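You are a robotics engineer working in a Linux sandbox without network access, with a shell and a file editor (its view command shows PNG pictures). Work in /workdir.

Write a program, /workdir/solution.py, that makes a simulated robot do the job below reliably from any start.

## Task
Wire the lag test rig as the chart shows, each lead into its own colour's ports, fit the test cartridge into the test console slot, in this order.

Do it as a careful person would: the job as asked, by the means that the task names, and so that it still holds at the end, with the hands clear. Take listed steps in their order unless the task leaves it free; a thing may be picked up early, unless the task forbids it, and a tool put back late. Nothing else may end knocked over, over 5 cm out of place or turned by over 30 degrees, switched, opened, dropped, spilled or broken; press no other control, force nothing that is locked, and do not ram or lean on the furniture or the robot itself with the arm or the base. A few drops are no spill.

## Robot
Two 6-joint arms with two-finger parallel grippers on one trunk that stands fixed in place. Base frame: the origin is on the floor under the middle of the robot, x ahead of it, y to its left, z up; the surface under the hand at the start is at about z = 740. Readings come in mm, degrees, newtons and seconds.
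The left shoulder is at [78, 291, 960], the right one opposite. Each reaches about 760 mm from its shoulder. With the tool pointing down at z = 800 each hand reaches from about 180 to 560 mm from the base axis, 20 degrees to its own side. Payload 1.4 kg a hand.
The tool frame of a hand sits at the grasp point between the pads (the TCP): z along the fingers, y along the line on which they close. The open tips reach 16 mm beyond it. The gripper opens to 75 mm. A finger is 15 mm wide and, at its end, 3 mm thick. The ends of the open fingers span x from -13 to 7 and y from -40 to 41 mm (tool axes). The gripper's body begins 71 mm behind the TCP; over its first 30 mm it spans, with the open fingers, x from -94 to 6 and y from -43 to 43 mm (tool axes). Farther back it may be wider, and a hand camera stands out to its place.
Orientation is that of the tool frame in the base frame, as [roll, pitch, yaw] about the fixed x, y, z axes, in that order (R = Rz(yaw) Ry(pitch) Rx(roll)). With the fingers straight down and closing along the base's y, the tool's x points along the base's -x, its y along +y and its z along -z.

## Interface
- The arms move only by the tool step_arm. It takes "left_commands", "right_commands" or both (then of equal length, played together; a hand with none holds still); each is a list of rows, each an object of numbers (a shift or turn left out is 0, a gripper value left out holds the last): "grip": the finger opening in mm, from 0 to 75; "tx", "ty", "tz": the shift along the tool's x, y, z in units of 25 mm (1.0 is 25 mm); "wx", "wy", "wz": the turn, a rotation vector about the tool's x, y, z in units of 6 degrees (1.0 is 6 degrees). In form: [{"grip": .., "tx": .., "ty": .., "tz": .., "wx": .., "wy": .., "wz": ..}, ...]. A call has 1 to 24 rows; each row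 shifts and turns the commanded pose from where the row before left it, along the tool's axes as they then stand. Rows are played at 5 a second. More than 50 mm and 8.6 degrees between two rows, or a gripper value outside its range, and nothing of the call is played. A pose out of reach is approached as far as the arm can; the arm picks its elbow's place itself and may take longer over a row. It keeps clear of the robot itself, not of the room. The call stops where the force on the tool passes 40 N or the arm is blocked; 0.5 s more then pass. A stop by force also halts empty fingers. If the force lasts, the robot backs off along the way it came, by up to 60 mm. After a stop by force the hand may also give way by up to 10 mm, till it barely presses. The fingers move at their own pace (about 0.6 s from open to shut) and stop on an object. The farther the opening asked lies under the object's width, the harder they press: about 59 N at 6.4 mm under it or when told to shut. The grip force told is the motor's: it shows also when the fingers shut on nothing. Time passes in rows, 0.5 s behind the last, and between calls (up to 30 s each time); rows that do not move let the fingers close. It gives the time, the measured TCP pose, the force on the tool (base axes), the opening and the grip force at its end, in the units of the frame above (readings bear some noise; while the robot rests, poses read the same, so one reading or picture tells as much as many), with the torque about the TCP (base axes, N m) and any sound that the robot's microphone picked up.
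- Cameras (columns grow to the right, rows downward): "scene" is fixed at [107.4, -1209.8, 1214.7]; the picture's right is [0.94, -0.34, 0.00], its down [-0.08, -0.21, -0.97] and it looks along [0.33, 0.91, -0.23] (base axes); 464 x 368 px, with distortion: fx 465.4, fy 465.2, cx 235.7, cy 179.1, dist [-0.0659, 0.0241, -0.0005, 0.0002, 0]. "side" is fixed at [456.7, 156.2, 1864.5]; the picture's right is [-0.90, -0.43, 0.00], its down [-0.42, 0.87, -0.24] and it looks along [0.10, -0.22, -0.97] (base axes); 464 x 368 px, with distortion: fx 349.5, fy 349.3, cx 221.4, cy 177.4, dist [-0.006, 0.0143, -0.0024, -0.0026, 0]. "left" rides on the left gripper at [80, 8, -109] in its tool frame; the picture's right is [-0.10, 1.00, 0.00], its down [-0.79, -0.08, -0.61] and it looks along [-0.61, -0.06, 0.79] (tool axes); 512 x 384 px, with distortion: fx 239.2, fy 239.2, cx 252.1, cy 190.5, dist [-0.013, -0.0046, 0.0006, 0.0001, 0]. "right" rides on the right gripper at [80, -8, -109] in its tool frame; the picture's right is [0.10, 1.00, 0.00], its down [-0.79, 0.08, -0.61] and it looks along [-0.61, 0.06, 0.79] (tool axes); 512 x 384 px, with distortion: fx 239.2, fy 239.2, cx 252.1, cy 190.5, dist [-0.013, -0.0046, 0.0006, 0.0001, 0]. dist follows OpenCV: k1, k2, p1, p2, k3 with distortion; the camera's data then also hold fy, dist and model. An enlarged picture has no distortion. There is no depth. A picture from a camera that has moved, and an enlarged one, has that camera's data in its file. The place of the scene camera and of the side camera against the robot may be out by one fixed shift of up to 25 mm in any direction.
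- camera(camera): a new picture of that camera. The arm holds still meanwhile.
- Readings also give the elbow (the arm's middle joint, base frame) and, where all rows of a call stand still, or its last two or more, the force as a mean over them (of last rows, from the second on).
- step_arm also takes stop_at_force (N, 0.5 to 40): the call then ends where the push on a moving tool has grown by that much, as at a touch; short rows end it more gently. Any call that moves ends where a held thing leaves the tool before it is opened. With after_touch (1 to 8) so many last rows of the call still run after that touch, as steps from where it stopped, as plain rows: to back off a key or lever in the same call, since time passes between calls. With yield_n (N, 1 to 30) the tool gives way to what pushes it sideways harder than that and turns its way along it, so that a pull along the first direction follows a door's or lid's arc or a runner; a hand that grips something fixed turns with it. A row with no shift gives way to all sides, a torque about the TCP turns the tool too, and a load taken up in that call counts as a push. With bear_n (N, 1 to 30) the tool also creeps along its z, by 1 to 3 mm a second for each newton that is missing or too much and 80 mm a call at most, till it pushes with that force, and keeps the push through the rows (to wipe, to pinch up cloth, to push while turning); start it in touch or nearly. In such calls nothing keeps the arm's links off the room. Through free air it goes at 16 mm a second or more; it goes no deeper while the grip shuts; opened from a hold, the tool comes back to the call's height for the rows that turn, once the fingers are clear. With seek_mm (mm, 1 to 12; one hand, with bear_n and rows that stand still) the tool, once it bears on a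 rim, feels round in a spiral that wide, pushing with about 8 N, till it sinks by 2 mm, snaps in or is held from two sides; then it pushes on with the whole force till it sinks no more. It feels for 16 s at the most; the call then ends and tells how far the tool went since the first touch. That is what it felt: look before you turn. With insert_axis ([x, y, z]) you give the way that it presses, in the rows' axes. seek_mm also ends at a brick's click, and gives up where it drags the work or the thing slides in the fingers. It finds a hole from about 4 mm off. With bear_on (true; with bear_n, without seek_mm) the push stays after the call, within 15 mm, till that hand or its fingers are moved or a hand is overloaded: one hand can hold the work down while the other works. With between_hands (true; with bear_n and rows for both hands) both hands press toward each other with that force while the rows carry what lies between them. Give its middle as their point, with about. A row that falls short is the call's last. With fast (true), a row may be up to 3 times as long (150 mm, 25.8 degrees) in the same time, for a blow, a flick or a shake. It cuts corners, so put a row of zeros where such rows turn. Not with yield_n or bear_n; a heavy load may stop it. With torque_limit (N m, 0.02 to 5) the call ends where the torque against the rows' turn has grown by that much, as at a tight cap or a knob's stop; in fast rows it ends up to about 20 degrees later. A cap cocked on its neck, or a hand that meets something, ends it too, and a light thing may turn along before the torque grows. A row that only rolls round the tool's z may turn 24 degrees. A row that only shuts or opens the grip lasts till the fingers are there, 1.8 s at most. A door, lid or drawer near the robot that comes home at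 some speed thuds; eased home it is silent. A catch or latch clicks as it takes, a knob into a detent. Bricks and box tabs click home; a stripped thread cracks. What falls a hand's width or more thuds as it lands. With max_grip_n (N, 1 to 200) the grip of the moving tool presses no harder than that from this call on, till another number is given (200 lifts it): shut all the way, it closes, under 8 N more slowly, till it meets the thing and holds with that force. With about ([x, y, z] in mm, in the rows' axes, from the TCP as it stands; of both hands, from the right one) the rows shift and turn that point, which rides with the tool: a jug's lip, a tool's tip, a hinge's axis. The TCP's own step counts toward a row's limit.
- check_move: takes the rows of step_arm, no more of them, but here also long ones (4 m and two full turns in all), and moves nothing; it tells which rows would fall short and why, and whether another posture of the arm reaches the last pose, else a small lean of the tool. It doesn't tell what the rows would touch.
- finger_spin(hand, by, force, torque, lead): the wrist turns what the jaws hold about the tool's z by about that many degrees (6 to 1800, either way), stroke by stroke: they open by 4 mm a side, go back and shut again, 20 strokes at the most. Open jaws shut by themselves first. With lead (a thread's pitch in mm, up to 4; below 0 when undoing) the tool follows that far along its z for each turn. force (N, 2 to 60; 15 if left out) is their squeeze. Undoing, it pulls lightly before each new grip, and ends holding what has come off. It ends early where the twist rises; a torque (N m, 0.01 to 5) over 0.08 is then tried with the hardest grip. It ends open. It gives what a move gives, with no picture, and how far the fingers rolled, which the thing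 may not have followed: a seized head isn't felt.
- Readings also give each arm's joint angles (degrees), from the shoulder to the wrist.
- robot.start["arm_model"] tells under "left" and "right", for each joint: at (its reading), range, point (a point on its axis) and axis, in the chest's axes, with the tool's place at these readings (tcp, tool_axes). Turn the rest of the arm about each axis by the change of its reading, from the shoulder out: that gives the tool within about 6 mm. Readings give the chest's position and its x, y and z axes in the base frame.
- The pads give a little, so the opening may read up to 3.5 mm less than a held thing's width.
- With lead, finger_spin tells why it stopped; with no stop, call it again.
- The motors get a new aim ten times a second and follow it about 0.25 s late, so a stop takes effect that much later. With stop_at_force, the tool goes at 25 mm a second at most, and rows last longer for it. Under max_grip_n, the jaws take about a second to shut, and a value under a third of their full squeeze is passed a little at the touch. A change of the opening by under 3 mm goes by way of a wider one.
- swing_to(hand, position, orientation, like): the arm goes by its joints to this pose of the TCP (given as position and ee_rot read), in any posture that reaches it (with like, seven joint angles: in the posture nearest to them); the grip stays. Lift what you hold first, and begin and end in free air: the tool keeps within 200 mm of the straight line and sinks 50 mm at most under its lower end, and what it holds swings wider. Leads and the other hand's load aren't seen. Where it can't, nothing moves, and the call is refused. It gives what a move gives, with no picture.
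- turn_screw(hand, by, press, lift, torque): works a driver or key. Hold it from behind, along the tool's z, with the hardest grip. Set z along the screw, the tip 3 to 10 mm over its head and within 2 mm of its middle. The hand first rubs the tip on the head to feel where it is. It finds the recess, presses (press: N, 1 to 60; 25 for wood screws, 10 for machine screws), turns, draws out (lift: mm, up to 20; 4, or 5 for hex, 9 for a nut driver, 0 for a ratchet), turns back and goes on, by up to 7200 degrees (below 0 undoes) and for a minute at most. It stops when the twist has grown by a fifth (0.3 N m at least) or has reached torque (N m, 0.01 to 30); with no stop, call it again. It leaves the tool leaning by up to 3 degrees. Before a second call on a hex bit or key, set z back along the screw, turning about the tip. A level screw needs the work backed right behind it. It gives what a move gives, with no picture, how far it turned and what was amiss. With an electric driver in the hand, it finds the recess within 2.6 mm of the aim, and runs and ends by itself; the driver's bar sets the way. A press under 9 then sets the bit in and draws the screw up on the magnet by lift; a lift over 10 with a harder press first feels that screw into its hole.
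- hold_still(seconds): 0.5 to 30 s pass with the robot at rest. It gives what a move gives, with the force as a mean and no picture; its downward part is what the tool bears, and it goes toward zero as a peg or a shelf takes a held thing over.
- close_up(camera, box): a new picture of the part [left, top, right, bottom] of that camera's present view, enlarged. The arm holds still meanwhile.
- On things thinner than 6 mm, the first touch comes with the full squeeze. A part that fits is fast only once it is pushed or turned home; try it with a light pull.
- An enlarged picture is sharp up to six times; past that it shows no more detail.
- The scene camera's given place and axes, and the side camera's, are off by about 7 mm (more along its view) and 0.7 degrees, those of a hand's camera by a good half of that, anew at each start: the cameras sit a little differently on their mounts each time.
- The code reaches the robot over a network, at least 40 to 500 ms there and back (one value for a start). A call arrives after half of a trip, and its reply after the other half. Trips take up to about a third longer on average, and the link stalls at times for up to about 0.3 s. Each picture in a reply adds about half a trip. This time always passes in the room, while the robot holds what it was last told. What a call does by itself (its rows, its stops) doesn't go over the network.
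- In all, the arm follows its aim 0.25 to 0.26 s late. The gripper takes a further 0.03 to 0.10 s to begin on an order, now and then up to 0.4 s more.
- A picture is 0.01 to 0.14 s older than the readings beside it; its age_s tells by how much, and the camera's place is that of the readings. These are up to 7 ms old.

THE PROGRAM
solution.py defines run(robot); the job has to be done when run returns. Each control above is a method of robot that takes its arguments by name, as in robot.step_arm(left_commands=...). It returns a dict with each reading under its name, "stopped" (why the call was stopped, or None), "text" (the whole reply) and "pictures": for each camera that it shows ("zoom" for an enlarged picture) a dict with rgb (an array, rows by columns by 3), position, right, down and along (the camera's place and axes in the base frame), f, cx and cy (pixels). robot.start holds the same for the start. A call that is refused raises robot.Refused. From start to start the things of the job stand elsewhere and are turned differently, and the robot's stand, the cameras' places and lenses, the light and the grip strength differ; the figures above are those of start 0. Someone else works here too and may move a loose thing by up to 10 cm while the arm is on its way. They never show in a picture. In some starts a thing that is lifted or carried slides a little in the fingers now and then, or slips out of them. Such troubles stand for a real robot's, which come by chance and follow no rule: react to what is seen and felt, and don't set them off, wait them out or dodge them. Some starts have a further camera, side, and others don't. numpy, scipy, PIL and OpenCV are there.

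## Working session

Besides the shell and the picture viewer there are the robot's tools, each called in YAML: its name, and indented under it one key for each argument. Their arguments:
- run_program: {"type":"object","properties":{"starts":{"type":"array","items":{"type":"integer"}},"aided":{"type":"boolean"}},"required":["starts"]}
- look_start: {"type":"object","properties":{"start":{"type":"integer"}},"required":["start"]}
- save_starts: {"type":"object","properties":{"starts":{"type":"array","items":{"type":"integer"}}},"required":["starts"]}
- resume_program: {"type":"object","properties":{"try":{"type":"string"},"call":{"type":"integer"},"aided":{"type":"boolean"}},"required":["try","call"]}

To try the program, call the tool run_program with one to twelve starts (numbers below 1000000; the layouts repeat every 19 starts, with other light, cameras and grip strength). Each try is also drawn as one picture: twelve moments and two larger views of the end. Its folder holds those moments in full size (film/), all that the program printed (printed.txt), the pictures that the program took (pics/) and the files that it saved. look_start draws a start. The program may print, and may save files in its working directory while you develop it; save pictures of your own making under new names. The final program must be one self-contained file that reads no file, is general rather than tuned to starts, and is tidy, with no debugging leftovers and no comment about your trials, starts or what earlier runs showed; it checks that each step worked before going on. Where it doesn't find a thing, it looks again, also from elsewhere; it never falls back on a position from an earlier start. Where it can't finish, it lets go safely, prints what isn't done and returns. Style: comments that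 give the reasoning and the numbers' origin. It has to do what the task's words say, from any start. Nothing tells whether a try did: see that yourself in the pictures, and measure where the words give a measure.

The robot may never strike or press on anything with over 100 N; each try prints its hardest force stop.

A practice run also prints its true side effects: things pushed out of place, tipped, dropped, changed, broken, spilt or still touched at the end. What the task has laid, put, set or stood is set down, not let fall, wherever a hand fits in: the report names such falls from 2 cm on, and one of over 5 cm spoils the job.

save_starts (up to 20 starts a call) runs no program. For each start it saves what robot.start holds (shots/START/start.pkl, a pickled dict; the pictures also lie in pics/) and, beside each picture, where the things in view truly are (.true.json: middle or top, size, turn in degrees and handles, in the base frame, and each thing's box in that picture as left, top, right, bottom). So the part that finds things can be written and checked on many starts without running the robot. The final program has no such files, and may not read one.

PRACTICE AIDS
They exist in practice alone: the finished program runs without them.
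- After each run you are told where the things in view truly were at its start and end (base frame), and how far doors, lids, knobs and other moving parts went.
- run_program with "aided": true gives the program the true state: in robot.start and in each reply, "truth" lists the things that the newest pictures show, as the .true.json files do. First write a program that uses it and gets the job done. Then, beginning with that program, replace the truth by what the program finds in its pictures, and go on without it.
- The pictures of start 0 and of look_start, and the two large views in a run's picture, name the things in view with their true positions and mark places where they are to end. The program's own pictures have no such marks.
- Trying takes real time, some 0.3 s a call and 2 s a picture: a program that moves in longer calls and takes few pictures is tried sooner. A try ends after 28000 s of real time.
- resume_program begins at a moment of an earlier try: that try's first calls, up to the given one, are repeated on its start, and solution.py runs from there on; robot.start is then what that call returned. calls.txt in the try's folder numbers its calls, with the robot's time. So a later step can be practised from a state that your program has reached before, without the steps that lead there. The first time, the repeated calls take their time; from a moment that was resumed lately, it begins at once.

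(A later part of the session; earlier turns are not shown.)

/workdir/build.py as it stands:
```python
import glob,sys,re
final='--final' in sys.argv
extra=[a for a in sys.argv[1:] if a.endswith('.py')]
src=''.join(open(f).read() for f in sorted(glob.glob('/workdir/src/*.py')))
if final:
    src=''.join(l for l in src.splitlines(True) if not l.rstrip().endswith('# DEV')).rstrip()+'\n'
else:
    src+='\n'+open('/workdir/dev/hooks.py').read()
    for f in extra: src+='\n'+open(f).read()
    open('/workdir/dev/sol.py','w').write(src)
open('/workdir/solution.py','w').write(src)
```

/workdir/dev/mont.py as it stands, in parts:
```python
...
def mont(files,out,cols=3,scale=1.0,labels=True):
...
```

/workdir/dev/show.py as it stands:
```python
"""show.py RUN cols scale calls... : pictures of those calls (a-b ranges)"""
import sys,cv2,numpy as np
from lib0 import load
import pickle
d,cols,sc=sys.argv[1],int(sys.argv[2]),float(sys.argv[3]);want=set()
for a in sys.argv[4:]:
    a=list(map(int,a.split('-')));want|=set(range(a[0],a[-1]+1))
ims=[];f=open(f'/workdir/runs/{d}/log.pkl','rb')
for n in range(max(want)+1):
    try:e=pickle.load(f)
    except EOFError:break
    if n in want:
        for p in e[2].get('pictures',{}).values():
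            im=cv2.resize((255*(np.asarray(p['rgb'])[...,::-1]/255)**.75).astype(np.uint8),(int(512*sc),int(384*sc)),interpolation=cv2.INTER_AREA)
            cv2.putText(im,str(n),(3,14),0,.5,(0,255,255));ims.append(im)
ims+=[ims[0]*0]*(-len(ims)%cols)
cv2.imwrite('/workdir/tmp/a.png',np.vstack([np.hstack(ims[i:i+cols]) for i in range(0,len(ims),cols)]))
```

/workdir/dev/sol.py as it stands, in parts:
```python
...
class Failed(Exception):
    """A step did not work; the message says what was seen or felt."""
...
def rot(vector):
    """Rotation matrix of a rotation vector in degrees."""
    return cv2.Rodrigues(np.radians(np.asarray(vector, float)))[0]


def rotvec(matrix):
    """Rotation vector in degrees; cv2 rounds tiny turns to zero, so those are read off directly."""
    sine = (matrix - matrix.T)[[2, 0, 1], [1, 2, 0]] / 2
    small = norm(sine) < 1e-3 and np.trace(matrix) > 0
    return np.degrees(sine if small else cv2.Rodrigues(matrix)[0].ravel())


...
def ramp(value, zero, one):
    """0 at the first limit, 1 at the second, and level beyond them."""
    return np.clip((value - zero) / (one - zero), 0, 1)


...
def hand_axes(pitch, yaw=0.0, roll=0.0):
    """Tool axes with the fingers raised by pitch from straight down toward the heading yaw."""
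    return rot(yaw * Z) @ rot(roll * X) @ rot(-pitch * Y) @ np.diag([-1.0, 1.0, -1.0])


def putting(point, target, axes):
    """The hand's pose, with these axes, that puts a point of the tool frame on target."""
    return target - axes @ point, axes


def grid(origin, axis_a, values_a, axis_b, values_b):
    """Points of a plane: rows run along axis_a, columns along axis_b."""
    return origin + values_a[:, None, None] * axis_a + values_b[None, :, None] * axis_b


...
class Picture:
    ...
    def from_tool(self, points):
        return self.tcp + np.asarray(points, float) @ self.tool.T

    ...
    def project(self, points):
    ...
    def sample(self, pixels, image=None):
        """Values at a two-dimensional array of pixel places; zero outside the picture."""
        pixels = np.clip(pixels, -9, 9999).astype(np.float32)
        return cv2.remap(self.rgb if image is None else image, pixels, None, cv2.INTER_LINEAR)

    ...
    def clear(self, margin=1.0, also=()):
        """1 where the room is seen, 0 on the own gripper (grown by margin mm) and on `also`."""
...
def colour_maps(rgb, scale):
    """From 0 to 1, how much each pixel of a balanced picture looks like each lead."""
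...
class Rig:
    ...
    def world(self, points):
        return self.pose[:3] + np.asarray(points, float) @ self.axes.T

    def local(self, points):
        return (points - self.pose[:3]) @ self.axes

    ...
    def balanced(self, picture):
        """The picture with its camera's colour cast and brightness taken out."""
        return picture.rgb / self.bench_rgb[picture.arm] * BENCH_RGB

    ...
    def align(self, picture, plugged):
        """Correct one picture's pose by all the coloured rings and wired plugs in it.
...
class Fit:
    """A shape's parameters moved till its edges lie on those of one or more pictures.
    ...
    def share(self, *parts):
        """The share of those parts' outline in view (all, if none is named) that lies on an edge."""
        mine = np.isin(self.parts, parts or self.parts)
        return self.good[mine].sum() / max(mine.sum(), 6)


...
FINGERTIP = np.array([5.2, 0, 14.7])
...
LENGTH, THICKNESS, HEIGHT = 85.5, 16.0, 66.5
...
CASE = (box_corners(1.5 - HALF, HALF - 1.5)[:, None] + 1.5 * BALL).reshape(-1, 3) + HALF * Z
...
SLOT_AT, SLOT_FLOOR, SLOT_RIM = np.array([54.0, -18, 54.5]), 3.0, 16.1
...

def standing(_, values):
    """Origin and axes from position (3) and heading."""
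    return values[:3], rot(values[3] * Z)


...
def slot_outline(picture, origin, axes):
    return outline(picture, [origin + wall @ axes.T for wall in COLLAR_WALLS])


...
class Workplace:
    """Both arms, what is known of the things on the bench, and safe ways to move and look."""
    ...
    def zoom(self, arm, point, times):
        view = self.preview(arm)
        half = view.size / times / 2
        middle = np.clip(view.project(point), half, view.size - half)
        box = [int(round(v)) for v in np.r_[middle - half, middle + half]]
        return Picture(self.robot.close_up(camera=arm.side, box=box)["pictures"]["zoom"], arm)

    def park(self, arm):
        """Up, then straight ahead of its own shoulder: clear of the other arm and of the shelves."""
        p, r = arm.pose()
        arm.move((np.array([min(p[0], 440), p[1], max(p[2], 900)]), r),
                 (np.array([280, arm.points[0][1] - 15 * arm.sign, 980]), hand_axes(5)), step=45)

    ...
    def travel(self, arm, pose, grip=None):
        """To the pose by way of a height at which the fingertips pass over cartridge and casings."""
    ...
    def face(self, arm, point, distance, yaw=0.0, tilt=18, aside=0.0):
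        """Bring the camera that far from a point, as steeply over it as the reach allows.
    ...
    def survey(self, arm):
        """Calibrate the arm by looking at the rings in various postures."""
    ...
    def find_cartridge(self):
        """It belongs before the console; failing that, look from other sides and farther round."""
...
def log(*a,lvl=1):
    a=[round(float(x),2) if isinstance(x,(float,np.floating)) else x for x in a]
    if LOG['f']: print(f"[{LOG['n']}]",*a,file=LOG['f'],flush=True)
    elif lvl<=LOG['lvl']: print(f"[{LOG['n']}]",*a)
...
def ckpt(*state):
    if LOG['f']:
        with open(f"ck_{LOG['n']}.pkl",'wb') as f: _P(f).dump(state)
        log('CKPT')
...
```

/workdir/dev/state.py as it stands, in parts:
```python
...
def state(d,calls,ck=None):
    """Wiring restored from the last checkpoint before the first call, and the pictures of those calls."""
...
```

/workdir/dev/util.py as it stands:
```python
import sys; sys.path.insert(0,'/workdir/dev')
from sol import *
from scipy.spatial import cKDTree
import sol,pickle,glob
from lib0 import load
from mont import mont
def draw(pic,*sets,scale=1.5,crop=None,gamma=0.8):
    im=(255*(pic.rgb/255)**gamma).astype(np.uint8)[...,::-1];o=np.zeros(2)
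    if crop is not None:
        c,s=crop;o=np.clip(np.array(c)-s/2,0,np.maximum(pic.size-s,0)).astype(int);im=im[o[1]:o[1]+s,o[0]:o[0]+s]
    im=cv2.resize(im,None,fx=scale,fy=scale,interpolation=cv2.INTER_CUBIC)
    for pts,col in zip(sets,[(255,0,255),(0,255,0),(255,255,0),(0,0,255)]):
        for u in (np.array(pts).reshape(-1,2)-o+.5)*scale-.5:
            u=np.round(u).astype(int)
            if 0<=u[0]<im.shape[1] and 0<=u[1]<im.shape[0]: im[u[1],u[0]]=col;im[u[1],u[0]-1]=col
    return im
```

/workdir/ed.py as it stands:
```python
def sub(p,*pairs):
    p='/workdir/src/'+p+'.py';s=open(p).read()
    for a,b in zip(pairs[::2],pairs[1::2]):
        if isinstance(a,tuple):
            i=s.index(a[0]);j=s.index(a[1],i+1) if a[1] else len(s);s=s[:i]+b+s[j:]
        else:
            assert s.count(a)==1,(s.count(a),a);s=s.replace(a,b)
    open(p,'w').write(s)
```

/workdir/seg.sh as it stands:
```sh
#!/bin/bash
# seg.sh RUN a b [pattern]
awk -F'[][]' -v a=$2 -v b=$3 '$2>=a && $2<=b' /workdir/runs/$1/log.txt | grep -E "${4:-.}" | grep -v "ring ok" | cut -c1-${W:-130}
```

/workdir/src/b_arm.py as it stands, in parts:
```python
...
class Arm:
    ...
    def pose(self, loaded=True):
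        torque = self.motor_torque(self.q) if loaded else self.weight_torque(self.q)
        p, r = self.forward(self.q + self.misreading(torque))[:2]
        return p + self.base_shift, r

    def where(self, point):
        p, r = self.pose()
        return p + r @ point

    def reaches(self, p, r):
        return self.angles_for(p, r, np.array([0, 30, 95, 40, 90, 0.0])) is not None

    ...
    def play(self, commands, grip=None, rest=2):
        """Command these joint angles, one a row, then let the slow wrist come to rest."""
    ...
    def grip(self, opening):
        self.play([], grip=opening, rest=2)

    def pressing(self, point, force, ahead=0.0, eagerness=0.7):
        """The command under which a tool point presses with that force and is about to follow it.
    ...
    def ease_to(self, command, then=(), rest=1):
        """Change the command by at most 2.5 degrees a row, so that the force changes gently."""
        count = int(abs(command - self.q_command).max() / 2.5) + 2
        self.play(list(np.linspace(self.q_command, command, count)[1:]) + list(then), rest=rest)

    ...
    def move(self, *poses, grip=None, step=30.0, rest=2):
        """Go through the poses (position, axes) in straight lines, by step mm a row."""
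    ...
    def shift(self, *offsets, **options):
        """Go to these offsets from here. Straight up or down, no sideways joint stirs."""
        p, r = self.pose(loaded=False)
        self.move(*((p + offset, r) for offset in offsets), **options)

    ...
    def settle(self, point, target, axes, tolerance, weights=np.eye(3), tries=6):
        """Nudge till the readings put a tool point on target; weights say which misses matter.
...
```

```bash
cd /workdir && cat > src/r_fit.py <<'E'
# ------------------------------------------------------------------------- fitting the cartridge
PAD_MIDDLE = np.array([-7.0, 0, 0])             # tool frame; it is put at CARRY_AT on the cartridge
CARRY_AT = (HEIGHT - 12) * Z


def carried(values):
    """Foot and axes, in the tool frame, of a cartridge that is that far off the intended hold."""
    axes = hand_axes(0).T @ rot(values[3:])
    return PAD_MIDDLE + hand_axes(0).T @ values[:3] - axes @ CARRY_AT, axes


def carried_in(picture, values):
    foot, axes = carried(values)
    return picture.from_tool(foot), picture.tool @ axes


class Fitting:
    """The cartridge's way into the slot. The console is the leftmost casing: this is the left arm's work."""

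    def __init__(self, place):
        self.place, self.rig, self.arm = place, place.rig, place.left
        self.hold = np.zeros(6)
        self.in_slot = self.home = False

    def pose_for(self, foot, axes):
        point, own = carried(self.hold)
        return putting(point, foot, axes @ own.T)

    def foot(self):
        return self.arm.where(carried(self.hold)[0])

    def see_standing(self):
        """With the hand over it, measure where the cartridge stands."""
        place = self.place
        picture = place.zoom(self.arm, place.cartridge[:3] + 45 * Z, 2.5)
        fit = Fit([(picture, picture.clear(1))], standing, cartridge_outline, place.cartridge, [4, 4, 1, 4], 4)
        log("standing", fit.values - place.cartridge, fit.share())  # DEV
        if fit.share() < 0.55:
            raise Failed("the cartridge does not show where it stood")
        place.cartridge = fit.values

    def see_hold(self, reach=4):
        picture = self.place.zoom(self.arm, self.arm.where(carried(self.hold)[0] + [25, 0, -15]), 3)
        picture.gap = THICKNESS
        view, spread = [(picture, picture.clear(0.5))], [3, 0.4, 3, 0.4, 2, 0.4]
        fit = Fit(view, carried_in, cartridge_outline, self.hold, spread, reach)
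        log("carried", fit.values, fit.share(), fit.doubt)  # DEV
        if fit.share() < 0.5:
            raise Failed("the cartridge does not show between the fingers")
        self.hold = fit.values
        return picture

    def take(self):
        place, arm = self.place, self.arm
        place.cartridge[3] = (place.cartridge[3] + 90) % 180 - 90       # both faces are alike
        self.hold = np.zeros(6)
        origin, axes = standing(None, place.cartridge)
        place.travel(arm, self.pose_for(origin + 45 * Z, axes), grip=50)
        self.see_standing()
        origin, axes = standing(None, place.cartridge)
        arm.move(self.pose_for(origin + 32 * Z, axes), self.pose_for(origin, axes), step=8, rest=3)
        arm.settle(PAD_MIDDLE, origin + CARRY_AT, axes @ hand_axes(0), 1.0, np.diag([0.3, 1, 0.2]) @ axes.T, 3)
        arm.play([], grip=THICKNESS + 6, rest=1)
        arm.grip(0)
        p, r = arm.pose()
        self.hold = np.r_[hand_axes(0) @ ((origin + CARRY_AT - p) @ r - PAD_MIDDLE),
                          rotvec(hand_axes(0) @ r.T @ axes)] * [1, 0, 1, 0, 1, 0]
        log("took", arm.gap, self.hold)  # DEV
        if not THICKNESS - 4 < arm.gap < THICKNESS + 2:
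            raise Failed("the fingers have not got the cartridge")
        arm.shift(20 * Z, step=8)
        self.see_hold()

    def stand(self, spot):
        """Carry it low over the bench, so that it would land on its foot, and stand it on that spot."""
        arm, (origin, axes) = self.arm, standing(None, spot)
        over = np.r_[origin[:2], max(self.foot()[2], origin[2] + 20)]
        arm.move(self.pose_for(over, axes), self.pose_for(origin + 12 * Z, axes), step=20)
        self.see_hold()
        arm.move(self.pose_for(origin - 2.5 * Z, axes), step=3, rest=3)
        self.place.cartridge = np.r_[self.foot()[:2], spot[2:]]
        log("stood", self.foot() - origin)  # DEV
        arm.grip(50)
        arm.shift(48 * Z, step=12, rest=3)
        self.see_standing()

    def stand_aside(self):
        """The leads would sweep the cartridge over: move it to bare bench, beyond their reach."""
        place, rig = self.place, self.rig
        corner = rig.world([-270, 0, 0])
        place.face(self.arm, corner, 330)
        picture = place.zoom(self.arm, corner, 1.5)
        points = rig.world(grid(0 * X, X, np.arange(-420.0, -150, 2), Y, np.arange(-300.0, 150, 2)))
        bench = colour_maps(rig.balanced(picture), picture.focal[0] / 330)["bench"] * picture.clear(2)
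        bare = ndimage.distance_transform_edt(picture.sample(picture.project(points), bench) > 0.5, 2)
        bare = ndimage.minimum_filter1d(bare, int(LENGTH - THICKNESS) // 2, 0) - THICKNESS / 2
        x, y, _ = np.moveaxis(rig.local(points), -1, 0)
        merit = np.minimum(bare, 40) - 0.5 * np.maximum(x + 290, 0) + 0.1 * y
        best = np.unravel_index(merit.argmax(), merit.shape)
        log("aside", x[best], y[best], bare[best])  # DEV
        if bare[best] < 15:
            raise Failed("there is no bare spot for the cartridge")
        place.find_cartridge()
        self.take()
        self.stand(np.r_[points[best], rig.pose[3]])
        return True

    def sunk(self):
        return self.rig.world(SLOT_AT)[2] + SLOT_RIM - self.foot()[2]

    def enter(self):
        """Set the foot into the slot. At the edge of reach the hand has to lean, and the cartridge with it."""
        place, rig, arm = self.place, self.rig, self.arm
        mouth = rig.world(SLOT_AT + SLOT_RIM * Z)
        for lean, yaw in itertools.product(range(4, 16), (-90, 90)):
            axes = rig.axes @ rot(-lean * Y) @ rot(yaw * Z)
            if arm.reaches(*self.pose_for(mouth + [3, 0, 8], axes)):
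                break
        log("enter", lean, yaw)  # DEV
        arm.move(self.pose_for(np.r_[self.foot()[:2], mouth[2] + 15], arm.pose()[1] @ carried(self.hold)[1]),
                 self.pose_for(mouth + [-50, 0, 20], axes), step=25, rest=1)
        for _ in range(5):
            arm.move(self.pose_for(mouth + 8 * Z, axes), step=8, rest=3)
            picture = self.see_hold(2)
            foot, seen = carried_in(picture, self.hold)
            fit = Fit([(picture, picture.clear(0.7, [foot + CASE @ seen.T]))], standing, slot_outline,
                      np.r_[rig.world(SLOT_AT), rig.pose[3]], [2, 2, 1, 1], 2.5)
            log("slot", fit.values - np.r_[rig.world(SLOT_AT), rig.pose[3]], fit.share(), fit.doubt)  # DEV
            point = carried(self.hold)[0]
            aim = self.foot() - foot + fit.values[:3] + SLOT_RIM * Z
            arm.settle(point, aim + [0.5, 0, 6], rot((fit.values[3] - rig.pose[3]) * Z) @ self.pose_for(aim, axes)[1],
                       0.5, np.diag([0.7, 1, 0.15]))
            place.zoom(arm, arm.where(point + [25, 0, -15]), 3)  # DEV
            arm.shift((aim - self.foot()) * Z - Z, step=2.5, rest=3)
            log("lowered", self.foot() - aim)  # DEV
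            place.zoom(arm, arm.where(point + [25, 0, -15]), 3)  # DEV
            for size in (1.5, 2.5, 3.5):
                command = arm.pressing(point, -3 * Z, 3)
                turns = [size * np.array([0, 0, 0, np.cos(a), np.sin(a), np.sin(1.5 * a)]) for a in np.arange(0, 12.6, 1.05)]
                arm.ease_to(command, [command + turn for turn in turns] + [command])
                log("wiggled", self.foot() - aim, rotvec(arm.pose()[1] @ carried(self.hold)[1] @ axes.T), arm.heard)  # DEV
                place.zoom(arm, arm.where(point + [25, 0, -15]), 3)  # DEV
                if self.sunk() > 4.5:
                    arm.ease_to(arm.at_rest)
                    self.in_slot = True
                    arm.grip(THICKNESS + 8)
                    place.zoom(arm, arm.where(point + [25, 0, -15]), 3)  # DEV
                    arm.grip(50)
                    place.zoom(arm, arm.where(point + [25, 0, -15]), 3)  # DEV
                    p, r = arm.pose()
                    arm.move((p + [3, 0, 45], rot(-8 * Y) @ r), (p + [-50, 0, 60], rot(-8 * Y) @ r), step=12)
                    return
            arm.ease_to(arm.at_rest)
        raise Failed("the cartridge does not enter the slot")

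    def seat(self):
        """How high the cartridge's foot is over the slot's floor, seen from the front; None if not there."""
        place, slot = self.place, self.rig.world(SLOT_AT + SLOT_FLOOR * Z)
        place.face(self.arm, slot + 20 * Z, 230, tilt=58)
        picture = place.zoom(self.arm, slot + 10 * Z, 2.5)
        self.rig.align(picture, place.plugged)
        fit = max((Fit([(picture, picture.clear(1))], lambda _, v: (slot + v[:3], self.rig.axes @ rot(v[3:]) @ rot(90 * Z)),
                       cartridge_outline, [0, 0, z, 0, 0, 0], [0.7, 1, 4, 2, 3, 0.5], 3) for z in (0, 4, 8)), key=Fit.share)
        log("seat", fit.values, fit.share(), fit.doubt)  # DEV
        return fit.values[2] if fit.share() > 0.5 else None

    def press_home(self):
        place, arm = self.place, self.arm
        height = self.seat()
        if height is None:
            self.in_slot = False
            raise Failed("the cartridge does not show in the slot")
        top = self.rig.world(SLOT_AT + (SLOT_FLOOR + HEIGHT + height) * Z)
        place.travel(arm, putting(FINGERTIP, top + 25 * Z, hand_axes(22)), grip=0)
        arm.move(putting(FINGERTIP, top, hand_axes(22)), step=5, rest=3)
        arm.heard = ""
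        for force in (6, 10, 15, 20, 25, 30):
            command = arm.pressing(FINGERTIP, -force * Z, 3, 1)
            arm.ease_to(command, rest=2)
            log("press", force, arm.where(FINGERTIP) - top, arm.heard, arm.force)  # DEV
            if "snap" in arm.heard:
                break
        arm.ease_to(arm.at_rest)
        arm.shift([-3, 0, 25], step=12)
        self.seat()


E
python3 - <<'E'
from ed import sub
sub('c_picture','''    return maps
''','''    maps["bench"] = cv2.medianBlur((plain * ramp(light, 0.4, 0.6)).astype(np.float32), 5)
    return maps
''','looks like each lead."""','looks like each lead, or the bench."""')
sub('m_job','''                return True
        return False
''','''                return
        raise Failed("the cartridge is not to be seen")
''')
E
cat > dev/exp7.py <<'E'
def _run(robot):
    place=Workplace(robot);fit=Fitting(place)
    place.park(place.right);place.survey(place.left)
    fit.stand_aside()
    place.find_cartridge();fit.take();ckpt(fit,None);fit.enter();fit.press_home();place.park(place.left)
E
python3 build.py dev/exp7.py && python3 -c "import solution"; tail -c 300 src/p_wire.py
```

```text
                        self.place.attempt(self.next_plug, colour)
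            for group in (range(10, 14), range(7, 10), range(4, 7), range(4)):
                ckpt(self, None)  # DEV
                self.place.attempt(self.check, group)
            if not self.missing():
                return
```

run_program:
  starts: [1,2,5]

```text
start 1: the program crashed; ended at 110 s after 68 calls; force stops 0; side effects: none; picture: runs/016_start1/film.png
truly, at the start (base frame, mm): yellow lead middle [363.0, 225.0, 743.0]; yellow plug middle [478.0, 224.0, 746.0], turned -102.0 degrees; yellow plug middle [468.0, 179.0, 746.0], turned -102.0 degrees; white lead middle [385.0, 330.0, 743.0]; white plug middle [482.0, 387.0, 746.0], turned -70.0 degrees; white plug middle [498.0, 344.0, 746.0], turned -70.0 degrees; green lead middle [308.0, 5.0, 745.0]; green plug middle [421.0, 25.0, 746.0], turned -84.0 degrees; green plug middle [418.0, -16.0, 746.0], turned -95.0 degrees; blue lead middle [390.0, 22.0, 744.0]; blue plug middle [488.0, 79.0, 746.0], turned -72.0 degrees; blue plug middle [505.0, 36.0, 746.0], turned -73.0 degrees; red lead middle [272.0, -57.0, 743.0]; red plug middle [384.0, -74.0, 746.0], turned -107.0 degrees; red plug middle [371.0, -115.0, 746.0], turned -110.0 degrees; black lead middle [252.0, -216.0, 743.0]
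truly, at the end (base frame, mm): yellow lead middle [363.0, 225.0, 743.0]; yellow plug middle [478.0, 224.0, 746.0], turned -102.0 degrees; yellow plug middle [468.0, 179.0, 746.0], turned -102.0 degrees; white lead middle [385.0, 330.0, 743.0]; white plug middle [482.0, 387.0, 746.0], turned -70.0 degrees; white plug middle [498.0, 344.0, 746.0], turned -70.0 degrees; green lead middle [308.0, 5.0, 745.0]; green plug middle [421.0, 25.0, 746.0], turned -84.0 degrees; green plug middle [418.0, -16.0, 746.0], turned -95.0 degrees; blue lead middle [390.0, 22.0, 744.0]; blue plug middle [488.0, 79.0, 746.0], turned -72.0 degrees; blue plug middle [505.0, 36.0, 746.0], turned -73.0 degrees; red lead middle [272.0, -57.0, 743.0]; red plug middle [384.0, -74.0, 746.0], turned -107.0 degrees; red plug middle [371.0, -115.0, 746.0], turned -110.0 degrees; black lead middle [252.0, -216.0, 743.0]
Traceback (most recent call last):
  File "solution.py", line 2031, in run
    try: _run(_Rec(robot))
         ~~~~^^^^^^^^^^^^^
  File "solution.py", line 2054, in _run
    place.find_cartridge();fit.take();ckpt(fit,None);fit.enter();fit.press_home();place.park(place.left)
                                                                 ~~~~~~~~~~~~~~^^
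  File "solution.py", line 1979, in press_home
    place.travel(arm, putting(FINGERTIP, top + 25 * Z, hand_axes(22)), grip=0)
    ~~~~~~~~~~~~^^^^^^^^^^^^^^^^^^^^^^^^^^^^^^^^^^^^^^^^^^^^^^^^^^^^^^^^^^^^^^
  File "solution.py", line 1167, in travel
    arm.move(*over, grip=grip, step=40, rest=1 if low else 3)
    ~~~~~~~~^^^^^^^^^^^^^^^^^^^^^^^^^^^^^^^^^^^^^^^^^^^^^^^^^
  File "solution.py", line 363, in move
    raise Failed(f"the {self.side} hand cannot reach {np.round(goal)}")
<run_path>.Failed: the left hand cannot reach [612. 321. 900.]

start 2: the program crashed; ended at 212 s after 141 calls; force stops 0; side effects: rig cart is still touched; picture: runs/016_start2/film.png
truly, at the start (base frame, mm): yellow lead middle [367.0, 194.0, 743.0]; yellow plug middle [479.0, 217.0, 746.0], turned -90.0 degrees; yellow plug middle [479.0, 171.0, 746.0], turned -90.0 degrees; white lead middle [403.0, 440.0, 738.0]; white plug middle [508.0, 393.0, 746.0], turned -126.0 degrees; white plug middle [480.0, 356.0, 746.0], turned -127.0 degrees; green lead middle [329.0, 43.0, 743.0]; green plug middle [443.0, 33.0, 746.0], turned -106.0 degrees; green plug middle [430.0, -11.0, 746.0], turned -106.0 degrees; blue lead middle [305.0, 133.0, 743.0]; blue plug middle [419.0, 130.0, 746.0], turned -103.0 degrees; blue plug middle [409.0, 85.0, 746.0], turned -103.0 degrees; red lead middle [357.0, -122.0, 744.0]; red plug middle [454.0, -65.0, 746.0], turned -71.0 degrees; red plug middle [469.0, -108.0, 746.0], turned -71.0 degrees; black lead middle [411.0, -368.0, 743.0]
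truly, at the end (base frame, mm): yellow lead middle [367.0, 194.0, 743.0]; yellow plug middle [479.0, 217.0, 746.0], turned -90.0 degrees; yellow plug middle [479.0, 171.0, 746.0], turned -90.0 degrees; white lead middle [403.0, 440.0, 738.0]; white plug middle [508.0, 393.0, 746.0], turned -126.0 degrees; white plug middle [480.0, 356.0, 746.0], turned -127.0 degrees; green lead middle [329.0, 43.0, 743.0]; green plug middle [443.0, 33.0, 746.0], turned -106.0 degrees; green plug middle [430.0, -11.0, 746.0], turned -106.0 degrees; blue lead middle [305.0, 133.0, 743.0]; blue plug middle [419.0, 130.0, 746.0], turned -103.0 degrees; blue plug middle [409.0, 85.0, 746.0], turned -103.0 degrees; red lead middle [357.0, -122.0, 744.0]; red plug middle [454.0, -65.0, 746.0], turned -71.0 degrees; red plug middle [469.0, -108.0, 746.0], turned -71.0 degrees; black lead middle [411.0, -368.0, 743.0]
Traceback (most recent call last):
  File "solution.py", line 2031, in run
    try: _run(_Rec(robot))
         ~~~~^^^^^^^^^^^^^
  File "solution.py", line 2054, in _run
    place.find_cartridge();fit.take();ckpt(fit,None);fit.enter();fit.press_home();place.park(place.left)
                                                     ~~~~~~~~~^^
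  File "solution.py", line 1959, in enter
    raise Failed("the cartridge does not enter the slot")
<run_path>.Failed: the cartridge does not enter the slot

start 5: the program ran to its end; ended at 162 s after 89 calls; force stops 0; side effects: none; picture: runs/016_start5/film.png
truly, at the start (base frame, mm): yellow lead middle [334.0, 267.0, 743.0]; yellow plug middle [448.0, 274.0, 746.0], turned -98.0 degrees; yellow plug middle [441.0, 228.0, 746.0], turned -98.0 degrees; white lead middle [371.0, 330.0, 745.0]; white plug middle [440.0, 425.0, 746.0], turned -65.0 degrees; white plug middle [459.0, 383.0, 746.0], turned -65.0 degrees; green lead middle [331.0, 36.0, 744.0]; green plug middle [430.0, 83.0, 746.0], turned -79.0 degrees; green plug middle [448.0, 45.0, 746.0], turned -77.0 degrees; blue lead middle [324.0, 176.0, 743.0]; blue plug middle [439.0, 172.0, 746.0], turned -104.0 degrees; blue plug middle [428.0, 127.0, 746.0], turned -104.0 degrees; red lead middle [350.0, 22.0, 745.0]; red plug middle [460.0, -10.0, 746.0], turned -115.0 degrees; red plug middle [442.0, -46.0, 746.0], turned -118.0 degrees; black lead middle [350.0, -284.0, 743.0]
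truly, at the end (base frame, mm): yellow lead middle [334.0, 267.0, 743.0]; yellow plug middle [448.0, 274.0, 746.0], turned -98.0 degrees; yellow plug middle [441.0, 228.0, 746.0], turned -98.0 degrees; white lead middle [371.0, 330.0, 745.0]; white plug middle [440.0, 425.0, 746.0], turned -65.0 degrees; white plug middle [459.0, 383.0, 746.0], turned -65.0 degrees; green lead middle [331.0, 36.0, 744.0]; green plug middle [430.0, 83.0, 746.0], turned -79.0 degrees; green plug middle [448.0, 45.0, 746.0], turned -77.0 degrees; blue lead middle [324.0, 176.0, 743.0]; blue plug middle [439.0, 172.0, 746.0], turned -104.0 degrees; blue plug middle [428.0, 127.0, 746.0], turned -104.0 degrees; red lead middle [350.0, 22.0, 745.0]; red plug middle [460.0, -10.0, 746.0], turned -115.0 degrees; red plug middle [442.0, -46.0, 746.0], turned -118.0 degrees; black lead middle [350.0, -284.0, 743.0]
```

```bash
cd /workdir && P="aside|cartridge|standing|took|carried|stood|enter|slot|lowered|wiggled|seat|press|SOUND"; for s in 1 5; do echo == $s; W=120 ./seg.sh 016_start$s 0 999 "$P"; done; echo == 2;  W=120 ./seg.sh 016_start2 0 88 "$P"; cd dev; python3 show.py 016_start1 4 0.75 18-99
```

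```text
== 1
[19] aside -268.0 56.0 34.0
[21] cartridge [-176.38    5.68   -0.07] 24.79 0.77 1.0
[24] standing [ 1.25  0.72 -0.26  0.4 ] 0.89
[27] took 15.1 [ 1.68  0.    0.13 -0.   -0.06  0.  ]
[29] carried [ 2.29 -0.18 -2.73  0.08 -0.2   0.09] 0.83 [0.36 0.2  0.64 0.13 0.44 0.31]
[31] carried [ 2.62 -0.27 -1.03 -0.02  0.82  0.1 ] 0.85 [0.28 0.2  0.53 0.11 0.34 0.3 ]
[32] stood [2.84 1.96 0.34]
[35] standing [-3.01  0.45  0.54 -0.26] 0.83
[37] cartridge [-269.41   59.44    0.09] -0.85 0.73 1.0
[40] standing [ 2.36 -1.44  0.14  0.92] 0.86
[44] took 15.1 [ 0.54 -0.   -0.69  0.    0.21 -0.  ]
[46] carried [-0.33  0.08  1.83  0.52  0.81 -0.05] 0.91 [0.27 0.2  0.6  0.13 0.31 0.3 ]
[46] enter 10 -90
[49] carried [ 1.22  0.02  0.51  0.6   2.68 -0.08] 0.84 [0.31 0.2  0.54 0.1  0.41 0.29]
[49] slot [ 0.47  0.81 -0.07 -0.14] 0.14 [0.17 0.24 0.49 0.16]
[57] lowered [ 3.64 -0.02  5.09]
[59] wiggled [-1.69 -1.16 -6.33] [ 1.91  0.21 -0.56] 
[68] seat [-0.16  0.64 -1.59 -0.06  0.06 -0.36] 0.84 [0.27 0.13 0.13 0.16 0.29 0.33]
== 5
[19] aside -244.0 34.0 40.0
[23] cartridge [-208.81  -56.88    0.04] 171.5 0.72 0.97
[26] standing [ 1.11  0.75  0.27 -0.1 ] 0.89
[29] took 15.1 [-0.    0.   -1.38  0.    0.2   0.  ]
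[31] carried [-0.1  -0.07 -1.1   0.23  2.53 -0.3 ] 0.7 [0.83 0.21 1.88 0.2  0.67 0.28]
[33] carried [-1.58 -0.18  1.42  0.26  1.45  0.03] 0.92 [0.61 0.2  1.58 0.2  0.38 0.19]
[34] stood [-2.99 -1.16  3.91]
[37] standing [ 1.08 -0.54  1.2   0.48] 0.76
[39] cartridge [-248.38   36.09    0.14] -0.83 0.73 0.93
[42] standing [ 2.2  -3.4   1.23  1.31] 0.75
[48] took 15.1 [-3.34 -0.   -5.91  0.    2.06 -0.  ]
[50] carried [-4.17  0.18 -3.63  0.15  3.6  -0.06] 0.87 [0.69 0.19 1.81 0.19 0.47 0.23]
[50] enter 4 -90
[53] carried [-4.89  0.3  -2.27  0.03  3.28 -0.06] 0.95 [0.55 0.18 1.51 0.19 0.43 0.15]
[53] slot [-1.72  0.34  0.17  0.6 ] 0.13 [0.18 0.33 0.59 0.2 ]
[56] lowered [-0.91 -0.55  1.06]
[58] wiggled [-1.52  0.8   0.26] [-0.49  0.85  0.28] 
[60] wiggled [-1.89  2.16  0.  ] [-0.28  0.83  0.36] 
[62] wiggled [ 0.9   1.24 -4.57] [-0.6   0.31 -0.34] 
[66] carried [-5.21  0.25 -1.36 -0.16  3.16  0.01] 0.94 [0.24 0.17 0.53 0.1  0.34 0.25]
[66] slot [-1.1   0.61  0.17 -0.47] 0.15 [0.18 0.33 0.58 0.22]
[70] lowered [ 0.49 -0.02 -1.28]
[72] wiggled [ 0.52  0.26 -7.7 ] [-0.61  0.11  0.13] 
[81] seat [-0.22  0.47 -1.94 -0.05  1.22 -0.27] 0.83 [0.3  0.15 0.15 0.18 0.32 0.36]
[84] SOUND heard snap
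[84] press 6 [ 1.18  1.78 -1.35] snap [-1.9  0.4  8.5]
[88] seat [-0.13  0.07 -3.31 -0.24  1.23 -0.21] 0.84 [0.28 0.14 0.15 0.17 0.3  0.33]
== 2
[19] aside -268.0 -38.0 40.0
[21] cartridge [-193.81   26.54    0.18] -7.09 0.87 1.0
[24] standing [ 2.74 -1.36 -0.44  0.68] 0.84
[29] took 15.3 [ 1.01  0.    1.3   0.   -0.12 -0.  ]
[31] carried [ 0.31 -0.08 -0.35  0.36  0.64  0.01] 0.93 [0.28 0.19 0.54 0.11 0.37 0.29]
[33] carried [-1.    0.12  2.7   0.35  0.07 -0.17] 0.93 [0.28 0.19 0.52 0.12 0.37 0.29]
[34] stood [-1.08  0.21  2.45]
[37] standing [ 1.4   0.32  0.13 -0.02] 0.92
[43] cartridge [-269.19  -40.21   -0.03] -179.25 0.95 1.0
[46] standing [-0.44  3.08  0.23 -0.71] 0.86
[50] took 15.3 [-0.01  0.   -0.41 -0.    0.14  0.  ]
[52] carried [ 1.37  0.11 -0.34 -0.75 -0.18  0.01] 0.79 [0.45 0.2  0.7  0.14 0.57 0.31]
[52] enter 10 -90
[55] carried [ 2.43 -0.08  0.45 -0.97  1.7   0.13] 0.92 [0.3  0.22 0.59 0.12 0.41 0.31]
[55] slot [-0.84 -0.6   0.38 -0.14] 0.25 [0.15 0.28 0.53 0.12]
[63] lowered [-1.47  0.45  2.44]
[65] wiggled [-4.43  0.15 -1.  ] [ 1.56  0.35 -0.3 ] 
[67] wiggled [-4.56 -1.17 -1.28] [ 1.21  0.37 -0.65] 
[69] wiggled [-5.42 -2.44 -2.07] [ 0.75  0.63 -1.3 ] 
[73] carried [ 2.8   0.2   2.75 -0.73  3.33 -0.09] 0.88 [0.35 0.23 0.65 0.1  0.52 0.32]
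[73] slot [ 2.22  0.4  -0.17 -0.32] 0.15 [0.11 0.29 0.52 0.18]
[81] lowered [-1.13 -0.29  0.5 ]
[83] wiggled [-1.16 -1.75  0.42] [ 1.6  -0.4  -0.45] 
[85] wiggled [ 1.65 -6.36  0.1 ] [ 0.32 -0.92 -0.76] 
[87] wiggled [  5.74 -14.29  -0.62] [-1.48 -1.81 -1.91] 
```

View /workdir/tmp/a.png

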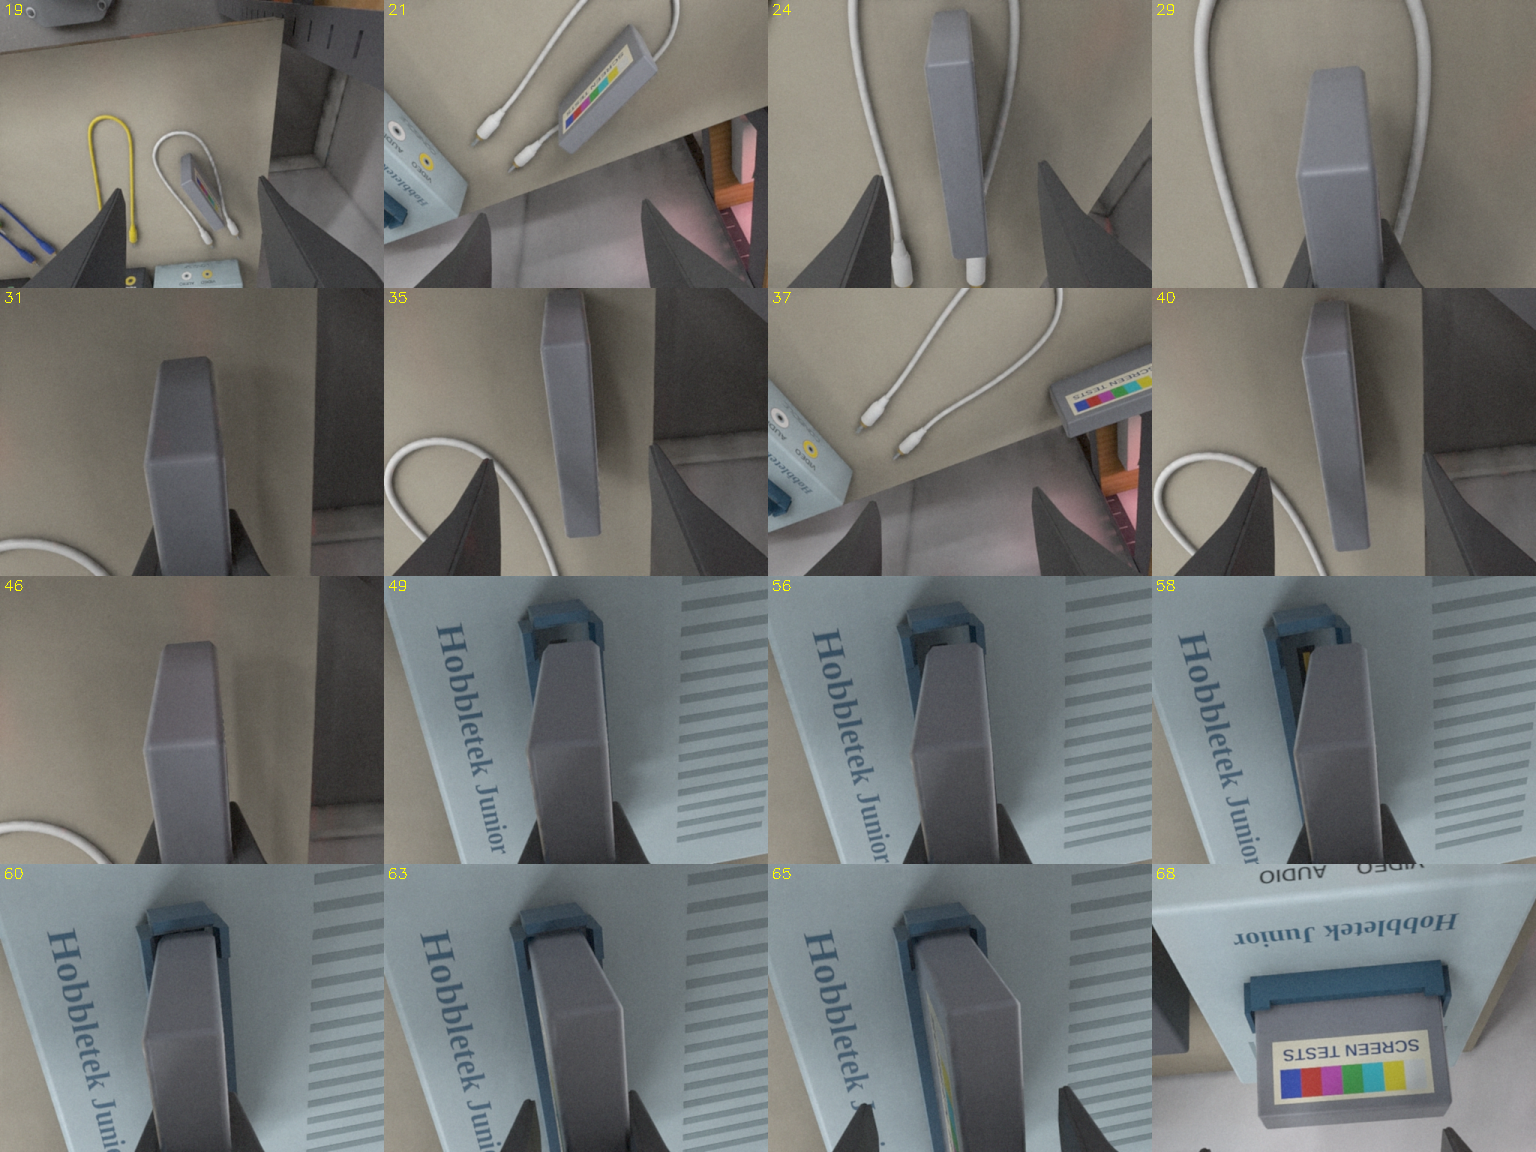

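```bash
cd /workdir/dev && cat > t22.py <<'E'
from state import *
ims=[]
for d,ns in(('016_start1',(58,68)),('016_start2',(55,88)),('016_start5',(53,88))):
    f,pics=state(d,ns);rig=f.rig
    for p in pics:
        o,a=standing(None,np.r_[rig.world(SLOT_AT),rig.pose[3]])
        c=p.project(o+[0,36,10]);im=draw(p,p.project(slot_outline(p,o,a)[0]),scale=512/150,crop=(c,150),gamma=.55);ims.append(im)
mont(ims,'/workdir/tmp/a.png',3,1)
E
python3 t22.py
```

```text
(no output)
```

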